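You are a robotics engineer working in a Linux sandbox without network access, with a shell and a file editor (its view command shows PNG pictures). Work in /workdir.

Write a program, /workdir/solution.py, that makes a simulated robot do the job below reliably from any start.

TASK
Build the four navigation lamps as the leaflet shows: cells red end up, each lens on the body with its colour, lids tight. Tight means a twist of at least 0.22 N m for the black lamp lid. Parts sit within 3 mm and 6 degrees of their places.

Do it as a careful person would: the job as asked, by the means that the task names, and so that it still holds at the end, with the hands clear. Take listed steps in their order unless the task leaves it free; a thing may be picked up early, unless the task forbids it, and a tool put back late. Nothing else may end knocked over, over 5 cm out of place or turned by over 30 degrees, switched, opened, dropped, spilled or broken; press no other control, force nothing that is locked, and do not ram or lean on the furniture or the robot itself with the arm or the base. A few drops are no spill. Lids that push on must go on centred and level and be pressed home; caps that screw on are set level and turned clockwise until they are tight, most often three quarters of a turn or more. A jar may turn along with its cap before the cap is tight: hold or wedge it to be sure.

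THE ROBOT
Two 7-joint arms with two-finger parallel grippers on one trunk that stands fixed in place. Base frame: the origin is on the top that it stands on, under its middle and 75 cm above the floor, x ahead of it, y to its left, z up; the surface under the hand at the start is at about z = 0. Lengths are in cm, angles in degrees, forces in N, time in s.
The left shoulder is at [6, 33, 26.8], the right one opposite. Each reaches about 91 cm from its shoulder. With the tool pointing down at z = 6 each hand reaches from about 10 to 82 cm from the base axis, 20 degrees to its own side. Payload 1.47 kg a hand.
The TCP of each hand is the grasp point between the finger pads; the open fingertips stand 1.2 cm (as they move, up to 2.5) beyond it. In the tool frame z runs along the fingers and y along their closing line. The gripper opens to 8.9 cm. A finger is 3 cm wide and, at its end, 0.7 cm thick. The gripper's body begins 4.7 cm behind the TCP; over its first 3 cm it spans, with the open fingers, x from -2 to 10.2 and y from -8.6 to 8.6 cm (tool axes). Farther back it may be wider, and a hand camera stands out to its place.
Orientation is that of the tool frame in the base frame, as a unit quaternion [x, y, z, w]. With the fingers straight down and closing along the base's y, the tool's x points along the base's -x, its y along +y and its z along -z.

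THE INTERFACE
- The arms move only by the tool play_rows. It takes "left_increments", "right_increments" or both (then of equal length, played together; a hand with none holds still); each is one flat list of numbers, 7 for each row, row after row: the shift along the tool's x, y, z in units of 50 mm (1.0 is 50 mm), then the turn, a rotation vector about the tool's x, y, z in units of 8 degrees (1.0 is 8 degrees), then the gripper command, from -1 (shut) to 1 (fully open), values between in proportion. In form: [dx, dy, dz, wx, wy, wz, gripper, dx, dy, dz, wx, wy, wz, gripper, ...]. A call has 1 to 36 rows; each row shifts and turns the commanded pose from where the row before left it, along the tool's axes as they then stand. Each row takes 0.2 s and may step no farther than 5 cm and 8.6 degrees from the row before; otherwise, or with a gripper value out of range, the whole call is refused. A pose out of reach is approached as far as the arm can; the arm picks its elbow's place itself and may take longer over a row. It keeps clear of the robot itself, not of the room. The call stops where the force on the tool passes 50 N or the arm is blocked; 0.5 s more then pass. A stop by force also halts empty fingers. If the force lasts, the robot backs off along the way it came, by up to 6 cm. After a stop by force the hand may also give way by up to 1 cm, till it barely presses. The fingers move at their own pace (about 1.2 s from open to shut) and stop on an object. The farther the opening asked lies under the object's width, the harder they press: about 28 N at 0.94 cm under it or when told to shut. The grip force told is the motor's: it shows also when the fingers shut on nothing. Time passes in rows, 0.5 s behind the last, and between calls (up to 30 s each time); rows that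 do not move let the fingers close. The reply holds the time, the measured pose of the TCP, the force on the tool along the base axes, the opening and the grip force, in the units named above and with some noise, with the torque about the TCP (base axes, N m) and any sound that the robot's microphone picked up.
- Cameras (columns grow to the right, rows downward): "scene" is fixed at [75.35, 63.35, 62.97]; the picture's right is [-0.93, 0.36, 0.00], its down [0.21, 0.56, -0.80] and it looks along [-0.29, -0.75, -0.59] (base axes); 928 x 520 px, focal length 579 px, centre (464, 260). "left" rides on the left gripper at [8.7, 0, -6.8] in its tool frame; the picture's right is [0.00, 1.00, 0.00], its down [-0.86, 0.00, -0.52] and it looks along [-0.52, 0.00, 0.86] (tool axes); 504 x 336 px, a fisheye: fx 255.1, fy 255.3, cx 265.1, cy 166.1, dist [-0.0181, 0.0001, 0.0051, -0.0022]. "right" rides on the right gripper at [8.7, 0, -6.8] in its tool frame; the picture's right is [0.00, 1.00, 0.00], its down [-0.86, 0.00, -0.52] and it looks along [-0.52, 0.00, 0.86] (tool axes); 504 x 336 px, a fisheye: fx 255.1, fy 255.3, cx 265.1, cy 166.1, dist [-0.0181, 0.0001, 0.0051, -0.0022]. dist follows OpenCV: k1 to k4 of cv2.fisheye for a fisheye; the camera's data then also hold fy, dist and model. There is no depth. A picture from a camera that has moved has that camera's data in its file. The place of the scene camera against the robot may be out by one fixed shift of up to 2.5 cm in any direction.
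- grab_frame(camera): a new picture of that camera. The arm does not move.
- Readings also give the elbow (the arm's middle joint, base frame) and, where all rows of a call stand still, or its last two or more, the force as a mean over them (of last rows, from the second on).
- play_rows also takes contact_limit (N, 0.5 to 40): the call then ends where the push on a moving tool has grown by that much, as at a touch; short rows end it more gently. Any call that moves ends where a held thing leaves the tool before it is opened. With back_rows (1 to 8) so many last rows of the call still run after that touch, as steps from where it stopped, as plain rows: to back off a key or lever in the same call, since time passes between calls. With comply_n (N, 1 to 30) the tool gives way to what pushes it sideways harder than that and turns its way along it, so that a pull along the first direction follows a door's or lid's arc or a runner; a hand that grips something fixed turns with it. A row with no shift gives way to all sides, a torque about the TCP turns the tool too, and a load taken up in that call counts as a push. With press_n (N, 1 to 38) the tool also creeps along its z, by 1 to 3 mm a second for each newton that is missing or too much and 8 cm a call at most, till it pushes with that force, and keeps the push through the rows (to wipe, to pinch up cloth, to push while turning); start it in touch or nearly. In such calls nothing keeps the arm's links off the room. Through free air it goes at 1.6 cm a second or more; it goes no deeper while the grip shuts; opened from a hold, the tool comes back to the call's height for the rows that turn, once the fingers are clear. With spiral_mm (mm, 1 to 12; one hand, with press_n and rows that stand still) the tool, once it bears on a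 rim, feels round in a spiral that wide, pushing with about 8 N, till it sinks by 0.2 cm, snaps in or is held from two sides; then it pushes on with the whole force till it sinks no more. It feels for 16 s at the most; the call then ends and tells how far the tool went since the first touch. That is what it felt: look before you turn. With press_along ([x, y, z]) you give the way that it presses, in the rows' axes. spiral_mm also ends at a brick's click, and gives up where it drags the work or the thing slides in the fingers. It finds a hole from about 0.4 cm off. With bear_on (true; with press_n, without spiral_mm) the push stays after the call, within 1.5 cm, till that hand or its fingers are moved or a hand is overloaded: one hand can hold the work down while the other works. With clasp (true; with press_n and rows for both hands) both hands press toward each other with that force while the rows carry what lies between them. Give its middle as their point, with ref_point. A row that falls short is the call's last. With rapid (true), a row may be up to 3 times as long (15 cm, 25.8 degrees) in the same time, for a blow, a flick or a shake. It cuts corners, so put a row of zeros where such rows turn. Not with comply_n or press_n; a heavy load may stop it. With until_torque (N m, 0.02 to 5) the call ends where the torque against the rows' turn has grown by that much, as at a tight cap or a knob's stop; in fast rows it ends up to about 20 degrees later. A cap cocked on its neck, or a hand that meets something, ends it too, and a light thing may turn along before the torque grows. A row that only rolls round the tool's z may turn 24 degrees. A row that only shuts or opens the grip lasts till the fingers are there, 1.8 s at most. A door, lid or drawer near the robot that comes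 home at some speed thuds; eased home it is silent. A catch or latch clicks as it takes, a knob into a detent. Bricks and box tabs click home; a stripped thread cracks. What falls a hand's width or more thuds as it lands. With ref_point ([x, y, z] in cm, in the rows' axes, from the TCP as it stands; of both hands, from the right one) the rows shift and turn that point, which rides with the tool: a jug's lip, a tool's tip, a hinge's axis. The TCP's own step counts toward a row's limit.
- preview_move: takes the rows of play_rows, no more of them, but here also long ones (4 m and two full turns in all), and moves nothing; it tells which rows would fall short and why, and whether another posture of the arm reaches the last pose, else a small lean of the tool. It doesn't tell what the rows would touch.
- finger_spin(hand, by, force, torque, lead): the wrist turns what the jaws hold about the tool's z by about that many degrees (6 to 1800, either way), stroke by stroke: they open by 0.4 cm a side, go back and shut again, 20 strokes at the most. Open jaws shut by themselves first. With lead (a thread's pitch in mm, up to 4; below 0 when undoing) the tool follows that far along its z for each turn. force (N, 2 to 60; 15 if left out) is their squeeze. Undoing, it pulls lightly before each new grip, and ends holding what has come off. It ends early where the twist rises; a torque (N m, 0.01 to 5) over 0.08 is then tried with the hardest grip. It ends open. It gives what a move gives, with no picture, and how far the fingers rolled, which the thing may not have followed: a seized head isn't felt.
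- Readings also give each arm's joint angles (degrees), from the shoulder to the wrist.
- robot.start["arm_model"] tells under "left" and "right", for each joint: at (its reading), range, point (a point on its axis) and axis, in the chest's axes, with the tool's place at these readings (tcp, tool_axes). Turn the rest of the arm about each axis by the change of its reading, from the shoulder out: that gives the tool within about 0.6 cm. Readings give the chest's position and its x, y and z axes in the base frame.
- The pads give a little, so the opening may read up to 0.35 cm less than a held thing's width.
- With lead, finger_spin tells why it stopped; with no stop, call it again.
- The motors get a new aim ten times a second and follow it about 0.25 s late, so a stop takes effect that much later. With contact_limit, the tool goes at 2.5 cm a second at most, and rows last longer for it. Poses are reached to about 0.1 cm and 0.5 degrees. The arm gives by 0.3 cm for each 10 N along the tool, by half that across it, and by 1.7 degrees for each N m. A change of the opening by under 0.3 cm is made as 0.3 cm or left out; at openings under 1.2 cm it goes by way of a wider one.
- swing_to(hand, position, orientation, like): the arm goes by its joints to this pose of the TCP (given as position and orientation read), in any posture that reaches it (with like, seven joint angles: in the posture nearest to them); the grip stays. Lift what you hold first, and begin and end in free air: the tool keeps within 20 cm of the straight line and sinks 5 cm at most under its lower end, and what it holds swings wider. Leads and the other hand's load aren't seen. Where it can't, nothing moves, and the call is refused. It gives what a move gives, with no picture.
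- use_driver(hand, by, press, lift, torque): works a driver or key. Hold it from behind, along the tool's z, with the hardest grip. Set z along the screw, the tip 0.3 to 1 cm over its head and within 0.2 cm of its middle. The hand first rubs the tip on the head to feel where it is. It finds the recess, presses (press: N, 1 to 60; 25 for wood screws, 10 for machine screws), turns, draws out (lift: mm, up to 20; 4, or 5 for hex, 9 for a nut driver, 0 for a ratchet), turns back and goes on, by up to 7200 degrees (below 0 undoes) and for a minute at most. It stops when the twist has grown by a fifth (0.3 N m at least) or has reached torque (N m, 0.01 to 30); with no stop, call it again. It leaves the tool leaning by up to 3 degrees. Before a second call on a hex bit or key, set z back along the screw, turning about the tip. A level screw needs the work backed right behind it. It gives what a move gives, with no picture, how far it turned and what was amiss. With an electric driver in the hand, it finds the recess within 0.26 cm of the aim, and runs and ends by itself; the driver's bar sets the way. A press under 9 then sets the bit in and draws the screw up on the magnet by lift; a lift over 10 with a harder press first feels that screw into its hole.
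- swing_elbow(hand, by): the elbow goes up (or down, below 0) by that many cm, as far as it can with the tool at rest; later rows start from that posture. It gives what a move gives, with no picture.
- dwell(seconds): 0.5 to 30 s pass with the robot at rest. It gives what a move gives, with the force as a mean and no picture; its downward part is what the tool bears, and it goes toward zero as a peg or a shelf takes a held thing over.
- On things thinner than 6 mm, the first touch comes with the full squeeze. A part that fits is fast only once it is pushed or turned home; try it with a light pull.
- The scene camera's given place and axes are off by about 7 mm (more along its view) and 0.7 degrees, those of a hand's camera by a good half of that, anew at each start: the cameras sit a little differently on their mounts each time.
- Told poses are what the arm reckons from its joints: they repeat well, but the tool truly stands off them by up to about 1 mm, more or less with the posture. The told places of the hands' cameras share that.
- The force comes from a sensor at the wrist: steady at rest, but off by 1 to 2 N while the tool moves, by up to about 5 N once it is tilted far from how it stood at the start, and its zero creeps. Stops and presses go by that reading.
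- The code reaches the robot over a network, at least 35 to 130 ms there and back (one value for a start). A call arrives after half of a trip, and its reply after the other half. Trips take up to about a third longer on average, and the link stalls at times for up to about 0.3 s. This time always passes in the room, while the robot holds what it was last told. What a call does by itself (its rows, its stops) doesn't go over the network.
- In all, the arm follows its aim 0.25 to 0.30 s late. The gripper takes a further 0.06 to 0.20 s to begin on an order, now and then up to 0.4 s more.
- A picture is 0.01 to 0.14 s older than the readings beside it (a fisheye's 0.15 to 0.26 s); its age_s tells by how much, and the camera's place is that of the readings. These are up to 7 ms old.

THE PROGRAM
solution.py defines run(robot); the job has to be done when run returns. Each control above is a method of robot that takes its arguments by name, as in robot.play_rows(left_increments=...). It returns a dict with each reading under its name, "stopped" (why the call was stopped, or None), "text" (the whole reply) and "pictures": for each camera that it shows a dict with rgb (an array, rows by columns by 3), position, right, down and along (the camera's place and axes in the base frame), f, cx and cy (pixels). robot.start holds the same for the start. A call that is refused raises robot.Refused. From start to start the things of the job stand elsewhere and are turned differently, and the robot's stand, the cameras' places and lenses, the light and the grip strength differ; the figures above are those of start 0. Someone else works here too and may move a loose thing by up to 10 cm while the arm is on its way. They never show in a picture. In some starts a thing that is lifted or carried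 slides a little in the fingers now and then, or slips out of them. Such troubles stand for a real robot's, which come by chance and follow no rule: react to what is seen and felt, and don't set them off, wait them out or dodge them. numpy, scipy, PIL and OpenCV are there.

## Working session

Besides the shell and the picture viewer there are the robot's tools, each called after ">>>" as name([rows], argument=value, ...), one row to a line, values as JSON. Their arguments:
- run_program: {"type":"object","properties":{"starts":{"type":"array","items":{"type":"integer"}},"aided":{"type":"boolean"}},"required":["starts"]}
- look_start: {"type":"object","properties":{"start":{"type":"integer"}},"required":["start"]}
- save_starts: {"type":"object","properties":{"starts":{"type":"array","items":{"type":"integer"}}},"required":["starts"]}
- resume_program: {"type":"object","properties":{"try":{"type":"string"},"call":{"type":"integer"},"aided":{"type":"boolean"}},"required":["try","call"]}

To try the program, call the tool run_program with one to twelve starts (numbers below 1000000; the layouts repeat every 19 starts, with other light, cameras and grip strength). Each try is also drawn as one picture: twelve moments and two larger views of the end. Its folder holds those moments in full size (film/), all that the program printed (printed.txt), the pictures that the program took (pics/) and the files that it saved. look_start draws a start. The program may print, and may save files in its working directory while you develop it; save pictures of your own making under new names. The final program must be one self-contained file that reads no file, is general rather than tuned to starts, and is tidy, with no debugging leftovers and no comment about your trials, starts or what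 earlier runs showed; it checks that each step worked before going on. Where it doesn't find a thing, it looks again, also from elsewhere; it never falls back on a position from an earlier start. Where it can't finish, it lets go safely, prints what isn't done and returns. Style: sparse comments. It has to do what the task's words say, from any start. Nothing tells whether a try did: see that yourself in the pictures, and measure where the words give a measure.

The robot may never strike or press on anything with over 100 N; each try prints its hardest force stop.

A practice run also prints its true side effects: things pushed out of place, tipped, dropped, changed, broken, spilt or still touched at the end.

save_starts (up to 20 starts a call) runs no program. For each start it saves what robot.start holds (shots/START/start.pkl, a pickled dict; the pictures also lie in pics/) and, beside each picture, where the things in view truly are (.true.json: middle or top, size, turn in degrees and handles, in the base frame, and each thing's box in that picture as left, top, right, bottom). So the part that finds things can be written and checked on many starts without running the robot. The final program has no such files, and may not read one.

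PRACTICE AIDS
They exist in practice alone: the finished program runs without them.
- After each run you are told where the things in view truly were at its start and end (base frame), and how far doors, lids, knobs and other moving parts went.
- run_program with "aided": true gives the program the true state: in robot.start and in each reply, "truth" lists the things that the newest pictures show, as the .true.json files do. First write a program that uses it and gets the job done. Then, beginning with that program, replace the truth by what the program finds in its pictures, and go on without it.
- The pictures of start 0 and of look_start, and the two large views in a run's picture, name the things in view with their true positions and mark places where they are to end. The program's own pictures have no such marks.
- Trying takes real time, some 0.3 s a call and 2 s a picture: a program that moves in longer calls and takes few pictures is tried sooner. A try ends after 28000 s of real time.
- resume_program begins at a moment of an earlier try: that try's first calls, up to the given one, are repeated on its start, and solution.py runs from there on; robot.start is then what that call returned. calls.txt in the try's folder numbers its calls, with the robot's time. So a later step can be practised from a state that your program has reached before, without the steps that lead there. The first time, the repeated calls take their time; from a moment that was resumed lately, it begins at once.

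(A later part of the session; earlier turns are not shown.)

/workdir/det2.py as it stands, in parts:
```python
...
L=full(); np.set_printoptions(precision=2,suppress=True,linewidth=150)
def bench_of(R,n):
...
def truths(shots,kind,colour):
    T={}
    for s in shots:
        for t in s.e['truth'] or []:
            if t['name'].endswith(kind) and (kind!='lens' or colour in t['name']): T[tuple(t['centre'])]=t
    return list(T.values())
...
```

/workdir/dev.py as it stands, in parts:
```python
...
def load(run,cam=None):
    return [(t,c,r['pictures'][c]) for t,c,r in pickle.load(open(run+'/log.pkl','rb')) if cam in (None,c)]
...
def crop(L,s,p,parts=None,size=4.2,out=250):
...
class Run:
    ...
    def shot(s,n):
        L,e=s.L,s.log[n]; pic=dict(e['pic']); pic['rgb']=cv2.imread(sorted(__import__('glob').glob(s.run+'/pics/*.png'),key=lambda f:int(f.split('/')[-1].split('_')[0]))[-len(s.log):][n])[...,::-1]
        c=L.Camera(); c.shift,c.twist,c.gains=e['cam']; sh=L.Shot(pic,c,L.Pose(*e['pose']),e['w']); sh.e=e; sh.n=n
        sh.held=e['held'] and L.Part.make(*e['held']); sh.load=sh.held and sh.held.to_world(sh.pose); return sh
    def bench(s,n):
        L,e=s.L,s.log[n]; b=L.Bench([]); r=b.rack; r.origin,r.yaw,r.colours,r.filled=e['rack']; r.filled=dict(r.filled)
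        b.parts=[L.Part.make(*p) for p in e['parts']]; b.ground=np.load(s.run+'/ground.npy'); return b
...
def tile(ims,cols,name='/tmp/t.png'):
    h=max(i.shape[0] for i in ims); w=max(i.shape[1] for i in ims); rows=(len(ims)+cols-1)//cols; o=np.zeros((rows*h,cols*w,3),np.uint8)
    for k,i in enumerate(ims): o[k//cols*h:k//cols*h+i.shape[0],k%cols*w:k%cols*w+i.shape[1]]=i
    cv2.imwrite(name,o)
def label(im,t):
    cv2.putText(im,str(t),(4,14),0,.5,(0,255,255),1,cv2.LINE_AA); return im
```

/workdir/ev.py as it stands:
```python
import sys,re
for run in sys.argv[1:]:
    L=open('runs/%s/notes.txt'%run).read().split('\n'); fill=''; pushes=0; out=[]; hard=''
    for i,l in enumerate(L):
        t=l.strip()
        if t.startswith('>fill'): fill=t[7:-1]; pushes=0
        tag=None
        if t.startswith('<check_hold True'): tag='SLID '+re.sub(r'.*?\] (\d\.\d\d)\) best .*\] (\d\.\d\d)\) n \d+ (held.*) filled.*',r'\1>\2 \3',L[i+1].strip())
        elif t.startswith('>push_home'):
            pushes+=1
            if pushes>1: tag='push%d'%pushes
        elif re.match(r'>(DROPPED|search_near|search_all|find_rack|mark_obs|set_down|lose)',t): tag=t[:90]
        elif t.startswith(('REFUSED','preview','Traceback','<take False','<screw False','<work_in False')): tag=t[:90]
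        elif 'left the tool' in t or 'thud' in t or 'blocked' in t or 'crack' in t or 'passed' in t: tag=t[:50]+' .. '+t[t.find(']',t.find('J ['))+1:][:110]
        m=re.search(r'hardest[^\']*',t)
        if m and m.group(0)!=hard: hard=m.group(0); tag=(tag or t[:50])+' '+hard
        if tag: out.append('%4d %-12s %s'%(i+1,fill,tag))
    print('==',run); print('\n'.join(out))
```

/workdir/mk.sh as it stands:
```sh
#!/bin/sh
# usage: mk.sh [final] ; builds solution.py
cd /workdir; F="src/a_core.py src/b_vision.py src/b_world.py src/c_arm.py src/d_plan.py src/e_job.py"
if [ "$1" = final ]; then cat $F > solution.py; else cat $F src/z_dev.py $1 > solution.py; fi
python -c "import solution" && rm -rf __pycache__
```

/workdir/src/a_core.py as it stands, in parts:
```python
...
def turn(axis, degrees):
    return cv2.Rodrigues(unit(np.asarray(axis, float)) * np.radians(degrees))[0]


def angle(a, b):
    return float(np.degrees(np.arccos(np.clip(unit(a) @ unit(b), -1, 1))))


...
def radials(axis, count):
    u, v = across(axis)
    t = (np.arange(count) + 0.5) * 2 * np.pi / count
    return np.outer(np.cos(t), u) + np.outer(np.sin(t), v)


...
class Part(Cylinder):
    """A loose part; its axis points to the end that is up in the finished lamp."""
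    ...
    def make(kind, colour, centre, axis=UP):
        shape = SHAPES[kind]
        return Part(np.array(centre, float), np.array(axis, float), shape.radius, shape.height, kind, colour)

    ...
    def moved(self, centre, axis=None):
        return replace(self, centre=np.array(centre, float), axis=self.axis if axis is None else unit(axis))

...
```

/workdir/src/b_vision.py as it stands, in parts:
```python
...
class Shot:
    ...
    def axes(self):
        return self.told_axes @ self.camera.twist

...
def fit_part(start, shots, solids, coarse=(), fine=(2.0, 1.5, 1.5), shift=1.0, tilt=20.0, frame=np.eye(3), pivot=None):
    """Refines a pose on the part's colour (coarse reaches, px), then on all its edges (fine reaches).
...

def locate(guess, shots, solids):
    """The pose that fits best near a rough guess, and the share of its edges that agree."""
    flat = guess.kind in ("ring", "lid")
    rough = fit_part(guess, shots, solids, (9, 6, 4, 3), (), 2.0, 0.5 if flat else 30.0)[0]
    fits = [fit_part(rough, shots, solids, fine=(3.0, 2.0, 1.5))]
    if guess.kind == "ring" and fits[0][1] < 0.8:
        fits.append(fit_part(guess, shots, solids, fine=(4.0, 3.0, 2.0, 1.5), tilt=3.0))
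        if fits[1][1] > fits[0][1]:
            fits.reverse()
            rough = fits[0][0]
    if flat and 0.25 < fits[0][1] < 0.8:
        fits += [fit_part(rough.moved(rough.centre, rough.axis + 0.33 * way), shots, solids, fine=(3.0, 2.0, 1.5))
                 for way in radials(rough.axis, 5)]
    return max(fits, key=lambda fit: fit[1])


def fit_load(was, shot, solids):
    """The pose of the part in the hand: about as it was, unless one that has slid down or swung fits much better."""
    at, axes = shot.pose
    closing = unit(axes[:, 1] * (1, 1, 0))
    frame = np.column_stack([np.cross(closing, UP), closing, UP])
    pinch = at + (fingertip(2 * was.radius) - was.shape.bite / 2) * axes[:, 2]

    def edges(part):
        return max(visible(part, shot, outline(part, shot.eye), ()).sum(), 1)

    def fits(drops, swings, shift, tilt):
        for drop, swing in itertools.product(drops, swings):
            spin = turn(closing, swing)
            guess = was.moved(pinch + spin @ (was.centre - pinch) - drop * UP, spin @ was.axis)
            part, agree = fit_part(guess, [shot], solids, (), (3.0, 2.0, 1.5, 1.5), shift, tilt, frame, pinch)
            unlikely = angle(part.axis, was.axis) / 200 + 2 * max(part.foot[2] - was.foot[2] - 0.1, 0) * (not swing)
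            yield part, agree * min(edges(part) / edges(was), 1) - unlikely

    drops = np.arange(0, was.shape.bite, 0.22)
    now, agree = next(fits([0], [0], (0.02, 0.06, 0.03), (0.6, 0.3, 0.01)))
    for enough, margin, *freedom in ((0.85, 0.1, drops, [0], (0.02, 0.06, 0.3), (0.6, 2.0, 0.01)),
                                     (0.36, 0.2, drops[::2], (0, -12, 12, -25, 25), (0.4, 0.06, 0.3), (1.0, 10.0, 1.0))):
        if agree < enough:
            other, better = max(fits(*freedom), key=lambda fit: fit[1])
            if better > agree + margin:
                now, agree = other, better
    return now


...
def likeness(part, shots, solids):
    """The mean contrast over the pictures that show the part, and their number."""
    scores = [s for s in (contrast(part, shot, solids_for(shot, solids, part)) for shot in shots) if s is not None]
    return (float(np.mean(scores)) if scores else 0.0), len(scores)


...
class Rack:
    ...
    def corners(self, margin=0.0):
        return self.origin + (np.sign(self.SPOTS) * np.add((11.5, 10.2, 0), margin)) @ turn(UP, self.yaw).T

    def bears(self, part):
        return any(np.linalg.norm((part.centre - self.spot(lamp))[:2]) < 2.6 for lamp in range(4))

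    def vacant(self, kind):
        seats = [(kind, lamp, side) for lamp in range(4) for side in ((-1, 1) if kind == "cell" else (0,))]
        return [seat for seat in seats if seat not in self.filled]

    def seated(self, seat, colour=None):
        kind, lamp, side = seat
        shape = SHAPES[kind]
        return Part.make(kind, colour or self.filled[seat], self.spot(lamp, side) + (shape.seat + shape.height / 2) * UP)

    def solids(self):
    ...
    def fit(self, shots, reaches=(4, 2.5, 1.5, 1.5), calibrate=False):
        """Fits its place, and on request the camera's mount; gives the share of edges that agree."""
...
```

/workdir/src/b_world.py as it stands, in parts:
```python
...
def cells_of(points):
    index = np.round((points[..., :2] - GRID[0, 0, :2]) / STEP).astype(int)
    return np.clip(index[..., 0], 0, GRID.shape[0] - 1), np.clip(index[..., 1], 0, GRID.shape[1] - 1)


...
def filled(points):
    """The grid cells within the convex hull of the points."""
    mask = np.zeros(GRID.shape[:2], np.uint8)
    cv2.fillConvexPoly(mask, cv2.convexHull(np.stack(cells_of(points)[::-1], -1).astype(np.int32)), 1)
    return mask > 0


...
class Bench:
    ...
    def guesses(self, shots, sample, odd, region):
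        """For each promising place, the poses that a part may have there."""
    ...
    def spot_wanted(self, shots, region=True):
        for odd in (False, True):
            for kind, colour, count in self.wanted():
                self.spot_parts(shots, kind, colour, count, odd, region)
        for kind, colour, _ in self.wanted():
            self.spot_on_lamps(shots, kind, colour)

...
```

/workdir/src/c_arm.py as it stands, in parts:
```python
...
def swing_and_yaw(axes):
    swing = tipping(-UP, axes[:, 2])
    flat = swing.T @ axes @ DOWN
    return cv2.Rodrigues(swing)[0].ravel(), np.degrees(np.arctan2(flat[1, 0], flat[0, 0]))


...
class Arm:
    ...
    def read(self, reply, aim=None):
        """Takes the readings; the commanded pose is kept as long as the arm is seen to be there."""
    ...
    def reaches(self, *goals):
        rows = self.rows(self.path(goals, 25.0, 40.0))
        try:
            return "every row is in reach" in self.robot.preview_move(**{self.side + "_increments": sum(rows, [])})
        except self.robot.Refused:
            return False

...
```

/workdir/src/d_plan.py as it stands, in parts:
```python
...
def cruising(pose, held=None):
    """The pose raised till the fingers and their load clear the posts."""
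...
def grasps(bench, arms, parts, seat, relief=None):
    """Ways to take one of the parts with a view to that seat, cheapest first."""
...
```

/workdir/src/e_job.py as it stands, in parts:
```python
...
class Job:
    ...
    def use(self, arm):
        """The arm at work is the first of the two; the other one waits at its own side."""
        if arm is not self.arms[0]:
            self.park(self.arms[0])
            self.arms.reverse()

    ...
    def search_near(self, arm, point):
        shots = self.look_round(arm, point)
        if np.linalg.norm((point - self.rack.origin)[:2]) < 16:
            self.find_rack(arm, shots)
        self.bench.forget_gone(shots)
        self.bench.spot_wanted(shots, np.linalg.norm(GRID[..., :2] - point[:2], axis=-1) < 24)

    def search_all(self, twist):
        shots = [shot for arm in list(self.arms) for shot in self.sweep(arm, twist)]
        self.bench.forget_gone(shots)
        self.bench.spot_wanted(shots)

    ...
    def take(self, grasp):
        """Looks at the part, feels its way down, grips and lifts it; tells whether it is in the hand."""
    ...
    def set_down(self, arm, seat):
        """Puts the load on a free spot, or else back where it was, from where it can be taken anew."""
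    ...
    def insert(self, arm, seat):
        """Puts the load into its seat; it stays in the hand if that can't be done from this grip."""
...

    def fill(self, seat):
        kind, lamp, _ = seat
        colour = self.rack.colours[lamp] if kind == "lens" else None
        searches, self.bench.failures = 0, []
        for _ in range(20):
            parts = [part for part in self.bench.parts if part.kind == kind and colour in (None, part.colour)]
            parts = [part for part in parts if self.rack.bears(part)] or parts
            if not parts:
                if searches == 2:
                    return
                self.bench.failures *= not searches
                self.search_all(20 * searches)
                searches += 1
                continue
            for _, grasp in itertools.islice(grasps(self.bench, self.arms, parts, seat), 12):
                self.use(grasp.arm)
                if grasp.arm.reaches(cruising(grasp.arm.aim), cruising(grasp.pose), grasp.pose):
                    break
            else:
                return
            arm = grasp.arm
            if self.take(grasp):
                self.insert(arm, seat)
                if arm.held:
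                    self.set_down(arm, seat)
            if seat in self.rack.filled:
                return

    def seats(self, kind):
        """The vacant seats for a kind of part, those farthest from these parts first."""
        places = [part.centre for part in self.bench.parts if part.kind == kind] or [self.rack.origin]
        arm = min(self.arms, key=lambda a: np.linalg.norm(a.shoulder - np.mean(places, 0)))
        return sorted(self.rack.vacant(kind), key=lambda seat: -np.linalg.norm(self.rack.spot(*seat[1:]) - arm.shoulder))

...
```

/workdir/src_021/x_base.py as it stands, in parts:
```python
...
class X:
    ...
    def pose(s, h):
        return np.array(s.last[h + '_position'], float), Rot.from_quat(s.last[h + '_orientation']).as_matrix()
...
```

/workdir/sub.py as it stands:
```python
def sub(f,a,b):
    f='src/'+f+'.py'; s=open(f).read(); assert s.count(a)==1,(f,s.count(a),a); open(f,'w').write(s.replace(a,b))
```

```bash
cd /workdir && python - <<'E'
from sub import sub
sub('b_world','''            plate = filled(self.rack.corners()) & region
''','''            plate = filled(self.rack.corners(-1.0)) & region
''')
sub('b_world','''        solids, found = self.solids(), []
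        for places in self.guesses(''','''        solids, plate, found = self.solids(), filled(self.rack.corners()), []
        for places in self.guesses(''')
sub('b_world','''                if -0.5 < part.centre[2] - part.drop < HOLDER_TOP + 0.6:
''','''                sunk = plate[cells_of(part.centre)] and part.centre[2] < PLATE_TOP + 0.2
                if -0.5 < part.centre[2] - part.drop < HOLDER_TOP + 0.6 and not sunk:
''')
E
cat > lid_t.py <<'E'
from det2 import *
import types
st=pickle.load(open('shots/0/start.pkl','rb'))
ims=[]
for run in ('023_start23','023_start27'):
    R=Run(L,run); g=R.log; table,free,sv=bench_of(R,0)
    ns=[n for n in range(len(g)) if g[n]['tag']=='search_near']
    # the search after the lid's drop
    ns=[n for n in ns if any(k[0]=='lens' for k in g[n]['rack'][3]) and sum(k[0]=='lens' for k in g[n]['rack'][3])==4][:3]
    shots=[R.shot(n) for n in ns]; b=R.bench(ns[-1]); b.table,b.free=table,free; k=len(b.parts)
    b.spot_wanted(shots); p=b.parts[-1]
    print(run,ns,'found',p.centre,p.axis,[(t['centre'],t['tilt']) for t in truths(shots,'lid','black') if np.linalg.norm(t['centre']-p.centre)<3],'rack frame',(p.centre-b.rack.origin)@L.turn(L.UP,b.rack.yaw), list(b.rack.vacant('lid')))
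    ims+=[label(crop(L,s,p,None,7,400),s.n) for s in shots]
    job=L.Job(types.SimpleNamespace(start=st)); job.bench=b; job.rack=b.rack
    for c,gr in L.itertools.islice(L.grasps(b,job.arms,[p],b.rack.vacant('lid')[0]),5): print('  ',c,gr.arm.side,gr.pose.at,L.swing_and_yaw(gr.pose.axes)[1],L.angle(gr.pose.axes[:,2],-L.UP),gr.opening,gr.slack)
tile(ims,3)
E
python lid_t.py
```

```text
023_start23 [174, 175, 176] found [56.07 -6.3   2.42] [-0.01 -0.07 -1.  ] [] rack frame [-3.71  0.04  2.41] [('lid', 1, 0), ('lid', 2, 0), ('lid', 3, 0)]
   102.65361735287297 right [55.09 -6.17  4.27] 5.236671097796039e-16 3.8786680647157565 7.2 0.6
   104.41811130795179 left [55.09 -6.17  4.27] 5.236671097796039e-16 3.8786680647157565 7.2 0.6
   104.65361735287297 right [55.09 -6.17  4.27] 5.236671097796039e-16 3.8786680647157565 6.300000000000001 0.6
   106.41811130795179 left [55.09 -6.17  4.27] 5.236671097796039e-16 3.8786680647157565 6.300000000000001 0.6
023_start27 [143, 144, 145] found [64.7   9.34  1.68] [ 0.15 -0.4   0.91] [] rack frame [11.35 -3.75  1.74] [('lid', 1, 0), ('lid', 2, 0), ('lid', 3, 0)]
```

View /tmp/t.png

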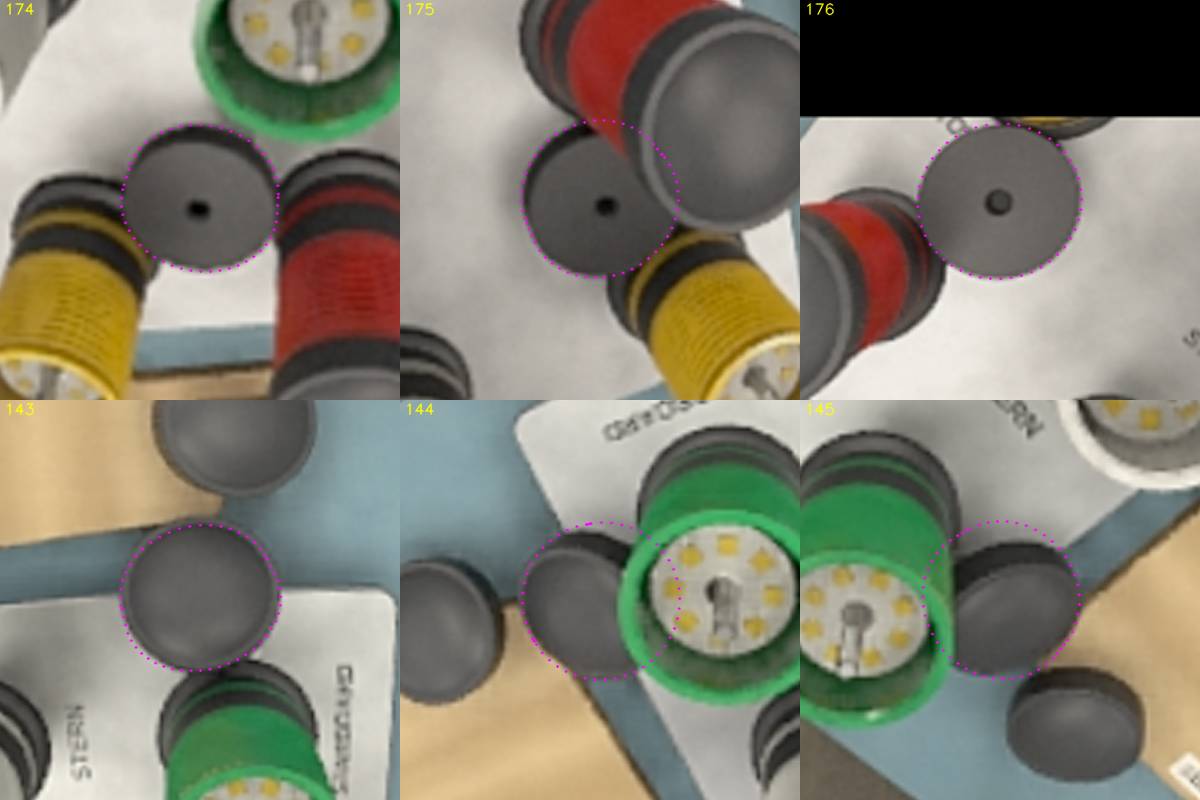

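```bash
cd /workdir && cat > lid2_t.py <<'E'
from det2 import *
import time
R=Run(L,'023_start27'); shots=[R.shot(n) for n in (143,144,145)]; b=R.bench(145); solids=b.solids()
for z in (1.1,3.0):
  g=L.Part.make('lid','black',(64.7,9.5,z))
  rough=L.fit_part(g,shots,solids,(9,6,4,3),(),2.0,0.5)[0]
  f=L.fit_part(rough,shots,solids,fine=(3,2,1.5)); print('rough',rough.centre,'->',f[0].centre,f[0].axis,f[1])
  for way in L.radials(rough.axis,5):
    s=rough.moved(rough.centre,rough.axis+0.33*way)
    a=L.fit_part(s,shots,solids,fine=(3,2,1.5)); c=L.fit_part(s,shots,solids,(6,4,3),(3,2,1.5),2.0)
    print(way,a[0].centre,a[0].axis,'%.2f'%a[1],'|',c[0].centre,c[0].axis,'%.2f'%c[1], '%.2f'%L.likeness(c[0],shots,solids)[0])
for n in range(143,len(R.log)):
    for t in R.log[n]['truth'] or []:
        if 'lid' in t['name'] and abs(t['centre'][0]-64.8)<1 and abs(t['centre'][1]-9.7)<1: print(n,t); break
    else: continue
    break
E
python lid2_t.py
```

```text
rough [64.68  9.46  1.37] -> [64.69  9.46  1.3 ] [-0.03 -0.05  1.  ] 0.40310077519379844
[-0.81 -0.59  0.  ] [64.7   9.36  1.56] [-0.2  -0.33  0.92] 0.44 | [64.69  9.5   1.38] [-0.03  0.08  1.  ] 0.48 0.98
[ 0.31 -0.95  0.  ] [64.7   9.34  1.68] [ 0.14 -0.4   0.91] 0.56 | [64.66  9.46  1.38] [0.16 0.06 0.98] 0.49 1.00
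[ 1. -0. -0.] [64.66  9.46  1.36] [0.18 0.06 0.98] 0.50 | [64.72  9.61  1.98] [0.01 0.39 0.92] 0.77 1.03
[ 0.31  0.95 -0.  ] [64.64  9.51  1.43] [0.09 0.14 0.99] 0.50 | [64.73  9.65  2.  ] [0.02 0.41 0.91] 0.86 1.02
[-0.81  0.59  0.  ] [64.66  9.57  1.6 ] [-0.18  0.24  0.96] 0.51 | [64.73  9.65  2.  ] [0.02 0.41 0.91] 0.85 1.02
rough [64.69  9.45  1.36] -> [64.69  9.48  1.33] [-0.04  0.02  1.  ] 0.4375
[-0.81 -0.59  0.  ] [64.7   9.35  1.57] [-0.21 -0.32  0.92] 0.43 | [64.7   9.49  1.38] [0.01 0.07 1.  ] 0.47 0.99
[ 0.31 -0.95  0.  ] [64.7   9.34  1.68] [ 0.14 -0.4   0.91] 0.56 | [64.66  9.46  1.38] [0.16 0.06 0.98] 0.50 1.00
[ 1. -0. -0.] [64.67  9.47  1.38] [0.17 0.06 0.98] 0.50 | [64.68  9.51  1.43] [0.04 0.13 0.99] 0.51 0.99
[ 0.31  0.95 -0.  ] [64.64  9.51  1.43] [0.09 0.14 0.99] 0.48 | [64.73  9.65  2.  ] [0.02 0.41 0.91] 0.86 1.02
[-0.81  0.59  0.  ] [64.67  9.57  1.6 ] [-0.18  0.24  0.95] 0.54 | [64.73  9.65  2.  ] [0.02 0.41 0.91] 0.85 1.02
```

```bash
cd /workdir && python - <<'E'
s=open('src/b_vision.py').read()
a=s.index('def locate('); b=s.index('def fit_load(')
s=s[:a]+'''def locate(guess, shots, solids):
    """The pose that fits best near a rough guess, and the share of its edges that agree."""
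    flat, fine = guess.kind in ("ring", "lid"), (3.0, 2.0, 1.5)
    rough = fit_part(guess, shots, solids, (9, 6, 4, 3), (), 2.0, 0.5 if flat else 30.0)[0]
    fits = [fit_part(rough, shots, solids, fine=fine)]
    if guess.colour == "white" and fits[0][1] < 0.8:
        fits.append(fit_part(guess, shots, solids, fine=(4.0,) + fine, tilt=3.0))
    if flat and 0.25 < max(agree for _, agree in fits) < 0.8:
        fits += [fit_part(rough.moved(rough.centre, rough.axis + 0.33 * way), shots, solids, (6, 4, 3), fine, 2.0)
                 for way in radials(rough.axis, 5)]
    return max(fits, key=lambda fit: fit[1])


'''+s[b:]
open('src/b_vision.py','w').write(s)
E
python ev.py 023_start24 | cut -c1-140 | awk '{k=$0; sub(/^ *[0-9]+ /,"",k); if (k!=p) print; p=k}' | head -70
```

```text
== 023_start24
 287 (cell 1 -1)  #153 r t257 P[52.16, -2.78, 18.69] y-173 l0 err No ..   ['heard: thud']
 289 (cell 1 -1)  >DROPPED cell P[52.1, -2.69, 18.69] y-172 l0 seat [50.23 11.35  1.95]
 291 (cell 1 -1)  >search_near (right [52.1, -2.69, 18.69])
 298 (cell 1 -1)  >find_rack (right (shot50 shot51 shot52))
 382 (cell 0 -1)  >search_near (right [49.28, -23.94, 1.43])
 390 (cell 0 -1)  <take False
 430 (cell 0 -1)  >lose ((left cell[50.42, -21.94, 1.72]/[-0.993, 0.117, 0.017] P[49.27, -21.79, 3.48] y9 l2
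 431 (cell 0 -1)  >search_near (left [50.42, -21.94, 1.72])
 443 (cell 0 -1)  <take False
 514 (cell 0 -1)  >search_near (right [49.25, -24.75, 1.41])
 522 (cell 0 -1)  <take False
 637 (cell 0 -1)  >search_near (right [49.77, -24.64, 1.42])
 645 (cell 0 -1)  <take False
 679 (cell 0 -1)  >lose ((left cell[50.33, -21.74, 1.85]/[-0.992, 0.122, 0.025] P[48.2, -21.45, 3.48] y-7 l2
 680 (cell 0 -1)  >search_near (left [50.33, -21.74, 1.85])
 689 (cell 0 -1)  <take False
 793 (cell 0 -1)  >search_near (right [50.22, -24.45, 1.39])
 801 (cell 0 -1)  <take False
 822 (cell 0 -1)  >set_down (right (cell 0 -1))
 834 (cell 0 -1)  >search_near (right [50.68, -24.44, 1.44])
 842 (cell 0 -1)  <take False
 861 (cell 0 -1)  >set_down (right (cell 0 -1))
 946 (ring 3 0)   push2
 982 (ring 2 0)   >DROPPED ring P[63.8, 1.94, 15.44] y150 l0 seat [63.84  2.01  7.14]
 984 (ring 2 0)   >search_near (left [63.8, 1.94, 15.44])
 991 (ring 2 0)   >find_rack (left (shot173 shot174 shot175))
1109 (ring 0 0)   push2
1182 (lens 3 0)   >DROPPED lens P[40.28, 24.99, 17.09] y-136 l24 seat [63.24 11.99  5.33]
1184 (lens 3 0)   >search_near (left [40.28, 24.99, 17.09])
1387 (lid 3 0)    #754 l t1249 P[61.76, 18.68, 15.01] y-124 l0 err N ..   ['heard: thud']
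1389 (lid 3 0)    >DROPPED lid P[61.75, 18.68, 15.01] y-124 l0 seat [63.26 12.01  9.87]
1391 (lid 3 0)    >search_near (left [61.75, 18.68, 15.01])
1398 (lid 3 0)    >find_rack (left (shot226 shot227 shot228))
1485 (lid 0 0)    SLID 0.19>0.80 held lid[-0.07, -0.05, 2.23]/[0.022, 0.001, -1.0]
1542 (lid 1 0)    >set_down (left (lid 1 0))
```

```bash
cd /workdir && sed -n 289,860p runs/023_start24/notes.txt | grep -E "^ *(>take|<take|<refine|parts|>search|>lose)" | cut -c1-175 | sed -e 's/cell\[/[/g' | head -70
```

```text
  >search_near (right [52.1, -2.69, 18.69])
parts (red lens[20.76, 35.45, 2.35]/[-0.026, 0.005, 1.0] green lens[51.46, 26.27, 3.2]/[-0.005, -0.002, 1.0] yellow lens[51.46, 35.03, 3.27]/[-0.0, 0.002, 1.0] white lens[40.0
 >take ((right [60.07, -11.4, 3.3]/[0.004, -0.021, 1.0] P[60.08, -11.48, 7.28] y-165 l1 3.16 0))
  <refine [60.07, -11.43, 3.28]/[-0.0, 0.0, 1.0]
  <refine [60.08, -11.43, 3.31]/[-0.0, 0.0, 1.0]
 <take True
 >take ((right [69.83, -17.53, 2.36]/[-0.003, -0.005, 1.0] P[69.81, -17.55, 6.35] y-165 l0 3.16 0))
  <refine [69.84, -17.54, 2.45]/[-0.0, -0.0, 1.0]
  <refine [69.83, -17.52, 2.4]/[-0.0, 0.0, 1.0]
 <take True
 >take ((right [50.63, -21.84, 1.58]/[-0.995, 0.06, -0.081] P[49.24, -21.75, 3.49] y177 l5 3.16 0.85))
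  >search_near (right [49.28, -23.94, 1.43])
parts (red lens[20.76, 35.45, 2.35]/[-0.026, 0.005, 1.0] green lens[51.46, 26.27, 3.2]/[-0.005, -0.002, 1.0] yellow lens[51.46, 35.03, 3.27]/[-0.0, 0.002, 1.0] white lens[40.0
 <take False
 >take ((right [50.63, -21.84, 1.58]/[-0.995, 0.06, -0.081] P[49.24, -21.75, 3.49] y177 l5 3.16 0.85))
  <refine [50.58, -21.95, 1.49]/[-0.992, 0.119, -0.032]
 <take False
 >take ((right [50.58, -21.95, 1.49]/[-0.992, 0.119, -0.032] P[49.29, -21.79, 3.47] y157 l2 3.16 0.85))
  <refine [50.57, -21.95, 1.51]/[-0.992, 0.122, -0.034]
 <take False
 >take ((left [50.57, -21.95, 1.51]/[-0.992, 0.122, -0.034] P[49.27, -21.79, 3.48] y9 l2 3.16 0.85))
  <refine [50.41, -21.96, 1.75]/[-0.993, 0.12, 0.021]
  <refine [50.42, -21.94, 1.72]/[-0.993, 0.117, 0.017]
  >lose ((left [50.42, -21.94, 1.72]/[-0.993, 0.117, 0.017] P[49.27, -21.79, 3.48] y9 l2 3.16 0.85))
   >search_near (left [50.42, -21.94, 1.72])
parts (red lens[20.76, 35.45, 2.35]/[-0.026, 0.005, 1.0] green lens[51.46, 26.27, 3.2]/[-0.005, -0.002, 1.0] yellow lens[51.46, 35.03, 3.27]/[-0.0, 0.002, 1.0] white lens[40.0
 <take False
 >take ((right [50.48, -21.77, 1.61]/[-0.992, 0.125, -0.001] P[49.24, -21.61, 3.63] y173 l0 3.16 0.85))
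  <refine [50.56, -21.76, 1.5]/[-0.992, 0.122, -0.003]
 <take False
 >take ((right [50.56, -21.76, 1.5]/[-0.992, 0.122, -0.003] P[49.32, -21.61, 3.52] y173 l0 3.16 0.85))
  <refine [50.57, -21.77, 1.55]/[-0.991, 0.122, -0.05]
 <take False
 >take ((right [50.57, -21.77, 1.55]/[-0.991, 0.122, -0.05] P[49.24, -21.6, 3.5] y173 l3 3.16 0.85))
  <refine [50.55, -21.75, 1.5]/[-0.992, 0.12, -0.036]
 <take False
 >take ((right [50.55, -21.75, 1.5]/[-0.992, 0.12, -0.036] P[49.25, -21.59, 3.48] y173 l2 3.16 0.85))
  <refine [50.6, -21.76, 1.59]/[-0.991, 0.125, -0.048]
 <take False
 >take ((right [50.6, -21.76, 1.59]/[-0.991, 0.125, -0.048] P[49.27, -21.59, 3.55] y173 l3 3.16 0.85))
  <refine [50.62, -21.74, 1.58]/[-0.992, 0.122, -0.034]
 <take False
 >take ((right [50.62, -21.74, 1.58]/[-0.992, 0.122, -0.034] P[49.32, -21.58, 3.56] y173 l2 3.16 0.85))
  <refine [50.59, -21.78, 1.58]/[-0.991, 0.126, -0.039]
 <take False
 >take ((right [50.59, -21.78, 1.58]/[-0.991, 0.126, -0.039] P[49.29, -21.61, 3.55] y173 l2 3.16 0.85))
  >search_near (right [49.25, -24.75, 1.41])
parts (red lens[20.76, 35.45, 2.35]/[-0.026, 0.005, 1.0] green lens[51.46, 26.27, 3.2]/[-0.005, -0.002, 1.0] yellow lens[51.46, 35.03, 3.27]/[-0.0, 0.002, 1.0] white lens[40.0
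 <take False
 >take ((right [50.59, -21.78, 1.58]/[-0.991, 0.126, -0.039] P[49.29, -21.61, 3.55] y173 l2 3.16 0.85))
  <refine [50.6, -21.77, 1.61]/[-0.99, 0.13, -0.047]
 <take False
 >take ((right [50.6, -21.77, 1.61]/[-0.99, 0.13, -0.047] P[49.28, -21.59, 3.57] y173 l3 3.16 0.85))
  <refine [50.56, -21.76, 1.53]/[-0.992, 0.122, -0.043]
 <take False
 >take ((right [50.56, -21.76, 1.53]/[-0.992, 0.122, -0.043] P[49.24, -21.6, 3.49] y173 l2 3.16 0.85))
  <refine [50.59, -21.76, 1.61]/[-0.991, 0.124, -0.053]
 <take False
 >take ((right [50.59, -21.76, 1.61]/[-0.991, 0.124, -0.053] P[49.26, -21.6, 3.56] y173 l3 3.16 0.85))
  <refine [50.57, -21.76, 1.55]/[-0.992, 0.123, -0.032]
 <take False
 >take ((right [50.57, -21.76, 1.55]/[-0.992, 0.123, -0.032] P[49.28, -21.6, 3.53] y173 l2 3.16 0.85))
  <refine [50.59, -21.76, 1.56]/[-0.991, 0.128, -0.042]
 <take False
 >take ((right [50.59, -21.76, 1.56]/[-0.991, 0.128, -0.042] P[49.28, -21.59, 3.53] y173 l2 3.16 0.85))
  <refine [50.57, -21.75, 1.52]/[-0.992, 0.122, -0.03]
 <take False
 >take ((right [50.57, -21.75, 1.52]/[-0.992, 0.122, -0.03] P[49.28, -21.59, 3.5] y173 l2 3.16 0.85))
  <refine [50.59, -21.75, 1.55]/[-0.991, 0.127, -0.039]
 <take False
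```

```bash
cd /workdir && python - <<'E'
s=open('src/e_job.py').read()
a=s.index('    def fill(self, seat):'); b=s.index('    def seats(self, kind):')
s=s[:a]+'''    def choose(self, parts, seat):
        """The best grasp that is in reach, with its arm made the one at work."""
        for _, grasp in itertools.islice(grasps(self.bench, self.arms, parts, seat), 12):
            self.use(grasp.arm)
            if grasp.arm.reaches(cruising(grasp.arm.aim), cruising(grasp.pose), grasp.pose):
                return grasp
        return None

    def fill(self, seat):
        kind, lamp, _ = seat
        colour = self.rack.colours[lamp] if kind == "lens" else None
        searches, self.bench.failures = 0, []
        for _ in range(20):
            parts = [part for part in self.bench.parts if part.kind == kind and colour in (None, part.colour)]
            grasp = self.choose([part for part in parts if self.rack.bears(part)] or parts, seat)
            if grasp:
                if self.take(grasp):
                    self.insert(grasp.arm, seat)
                if grasp.arm.held:
                    self.set_down(grasp.arm, seat)
            elif searches < 2:
                self.bench.failures *= not searches
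                self.bench.parts = [part for part in self.bench.parts if part not in parts]
                for part in parts:
                    self.search_near(min(self.arms, key=lambda a: np.linalg.norm(a.shoulder - part.centre)), part.centre)
                if not parts:
                    self.search_all(20 * searches)
                searches += 1
            else:
                return
            if seat in self.rack.filled:
                return

'''+s[b:]
open('src/e_job.py','w').write(s)
E
./mk.sh && timeout 570 python det4.py 023 021 2>&1 | cut -c1-200
```

```text
023_start19:40 1s ok cell 1.99 t92
023_start19:91 1s ok ring 1.77 t1
023_start22:33 1s ok ring 1.85 t1 | ok cell 1.93 t1
023_start22:39 0s ok cell 1.85 t0
023_start22:48 0s ok cell 1.94 t0
023_start22:52 0s ok cell 1.94 t0
023_start23:30 1s ok cell 1.90 t89
023_start23:92 1s WRONG [ 36. -14.   2.] ([36.3, -14.1, 1.8], 122) ring 1.56 t152
023_start23:126 3s ok ring 1.64 t89
023_start23:146 0s WRONG [61.  3.  7.] None lens 1.89 t0
023_start24:50 2s ok ring 1.82 t1 | ok cell 1.69 t95
023_start24:64 1s ok ring 1.91 t1
023_start24:74 1s ok cell 1.90 t90
023_start24:90 1s ok ring 1.93 t1
023_start25:40 1s ok cell 1.87 t89
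023_start25:79 1s ok ring 1.98 t24
023_start25:110 0s WRONG [54. 19.  3.] None lens 1.73 t1
023_start25:137 0s WRONG [57. 22.  3.] None lid 1.85 t22
023_start27:29 1s ok cell 1.95 t7
023_start27:80 3s  MISSING [('ring', 'white', 1)]
023_start27:86 4s ok ring 1.90 t1 MISSING [('ring', 'white', 1)]
023_start27:123 1s ok lens 1.54 t0
023_start28:35 1s ok cell 1.90 t90
023_start28:70 1s ok cell 1.94 t92
023_start28:95 3s  MISSING [('ring', 'white', 1)]
023_start28:117 1s ok ring 1.87 t1
023_start30:51 0s ok cell 2.01 t0
023_start30:89 1s ok ring 1.81 t1
023_start30:115 1s ok lens 1.50 t0
023_start30:140 0s WRONG [36. 27.  2.] None lid 1.88 t180
023_start31:50 0s ok cell 1.74 t1
023_start31:72 1s ok ring 1.76 t179
023_start31:111 0s ok lens 1.59 t0
023_start31:137 0s WRONG [43. 29.  1.] None lid 2.06 t4
023_start35:40 1s ok cell 1.79 t85
023_start35:79 1s ok ring 1.61 t7
021_start22:33 0s ok cell 1.91 t0 | ok cell 1.86 t0 | ok cell 1.79 t0
021_start22:39 1s ok cell 1.99 t52
021_start22:91 1s ok lens 1.69 t1 | ok ring 1.89 t2
021_start22:136 0s ok lens 1.85 t1
021_start23:30 0s ok cell 1.88 t0
021_start23:49 0s ok cell 1.73 t1
021_start23:66 0s ok cell 2.03 t0
021_start23:72 0s ok cell 2.03 t0
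021_start25:59 1s ok cell 1.87 t88
021_start25:94 1s ok ring 2.01 t178
021_start25:115 0s ok lens 1.68 t2
021_start25:160 0s WRONG [48. 20.  2.] None lid 2.06 t4
021_start27:38 0s ok cell 1.89 t0
021_start27:89 3s  MISSING [('ring', 'white', 1)]
021_start27:100 3s  MISSING [('ring', 'white', 1)]
021_start27:105 3s  MISSING [('ring', 'white', 1)]
021_start28:50 0s ok cell 1.63 t2
021_start28:87 1s ok ring 1.92 t179
021_start28:114 0s ok lens 1.94 t1
021_start28:125 0s WRONG [55. -1.  2.] None lid 1.93 t179
021_start30:51 1s ok cell 1.97 t119
021_start30:66 1s ok cell 1.87 t117
021_start30:71 1s ok cell 1.92 t118
021_start30:76 1s ok cell 1.92 t117
021_start31:25 0s ok cell 1.77 t0
021_start31:66 0s ok cell 1.92 t0
021_start31:72 0s ok cell 1.92 t0
021_start31:78 0s ok cell 1.88 t0
021_start35:25 1s ok cell 1.66 t89
```

```bash
cd /workdir && cat > miss_t.py <<'E'
from det2 import *
for run,n in (('023_start27',80),('023_start27',86),('023_start28',95),('021_start27',89),('021_start27',105)):
    R=Run(L,run); b=R.bench(n+2); T={}
    for e in R.log[n:n+25]:
        for t in e['truth'] or []:
            if 'ring' in t['name']: T.setdefault(tuple(np.round(t['centre'])),(t['centre'],t['tilt']))
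    known=[p.centre for p in b.parts if p.kind=='ring']+[b.rack.seated(s).centre for s in b.rack.filled if s[0]=='ring']
    print(run,n,'hand',R.log[n+1]['pose'][0],'rack',b.rack.origin,[v for v in T.values() if min(np.linalg.norm(np.array(known)-v[0],axis=1))>1])
E
python miss_t.py
```

```text
023_start27 80 hand [63.56 -9.99 22.05] rack [60.41 -1.75 -0.06] [([56.0, -15.0, 0.7], 0), ([47.4, -21.7, 1.6], 0), ([65.0, -8.0, 13.3], 0), ([65.1, -8.0, 7.7], 0), ([55.6, 4.4, 13.2], 0), ([55.8, 4.6, 9.9], 0), ([55.7, 4.5, 7.7], 0), ([55.0, -7.4, 13.3], 1), ([55.1, -7.4, 7.7], 0)]
023_start27 86 hand [ 43.45 -16.67  22.1 ] rack [60.37 -1.75 -0.11] [([56.0, -15.0, 0.7], 0), ([47.4, -21.7, 1.6], 0), ([65.0, -8.0, 13.3], 0), ([65.1, -8.0, 7.7], 0), ([55.6, 4.4, 13.2], 0), ([55.8, 4.6, 9.9], 0), ([55.7, 4.5, 7.7], 0), ([55.0, -7.4, 13.3], 1), ([55.1, -7.4, 7.7], 0)]
023_start28 95 hand [ 43.17 -11.9   22.  ] rack [53.97 -2.72 -0.06] [([36.5, -19.8, 0.7], 0), ([50.0, 4.0, 13.2], 9), ([36.3, -19.0, 0.7], 0), ([50.0, 4.0, 11.6], 13), ([49.5, 3.7, 7.7], 0)]
021_start27 89 hand [51.69 -6.95 22.03] rack [60.38 -1.75 -0.05] [([36.2, -2.6, 0.7], 0), ([55.6, 4.5, 13.3], 0), ([55.8, 4.5, 9.9], 0), ([55.7, 4.6, 7.7], 0)]
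021_start27 105 hand [66.94  6.85 21.99] rack [60.43 -1.72 -0.11] [([36.2, -2.6, 0.7], 0)]
```

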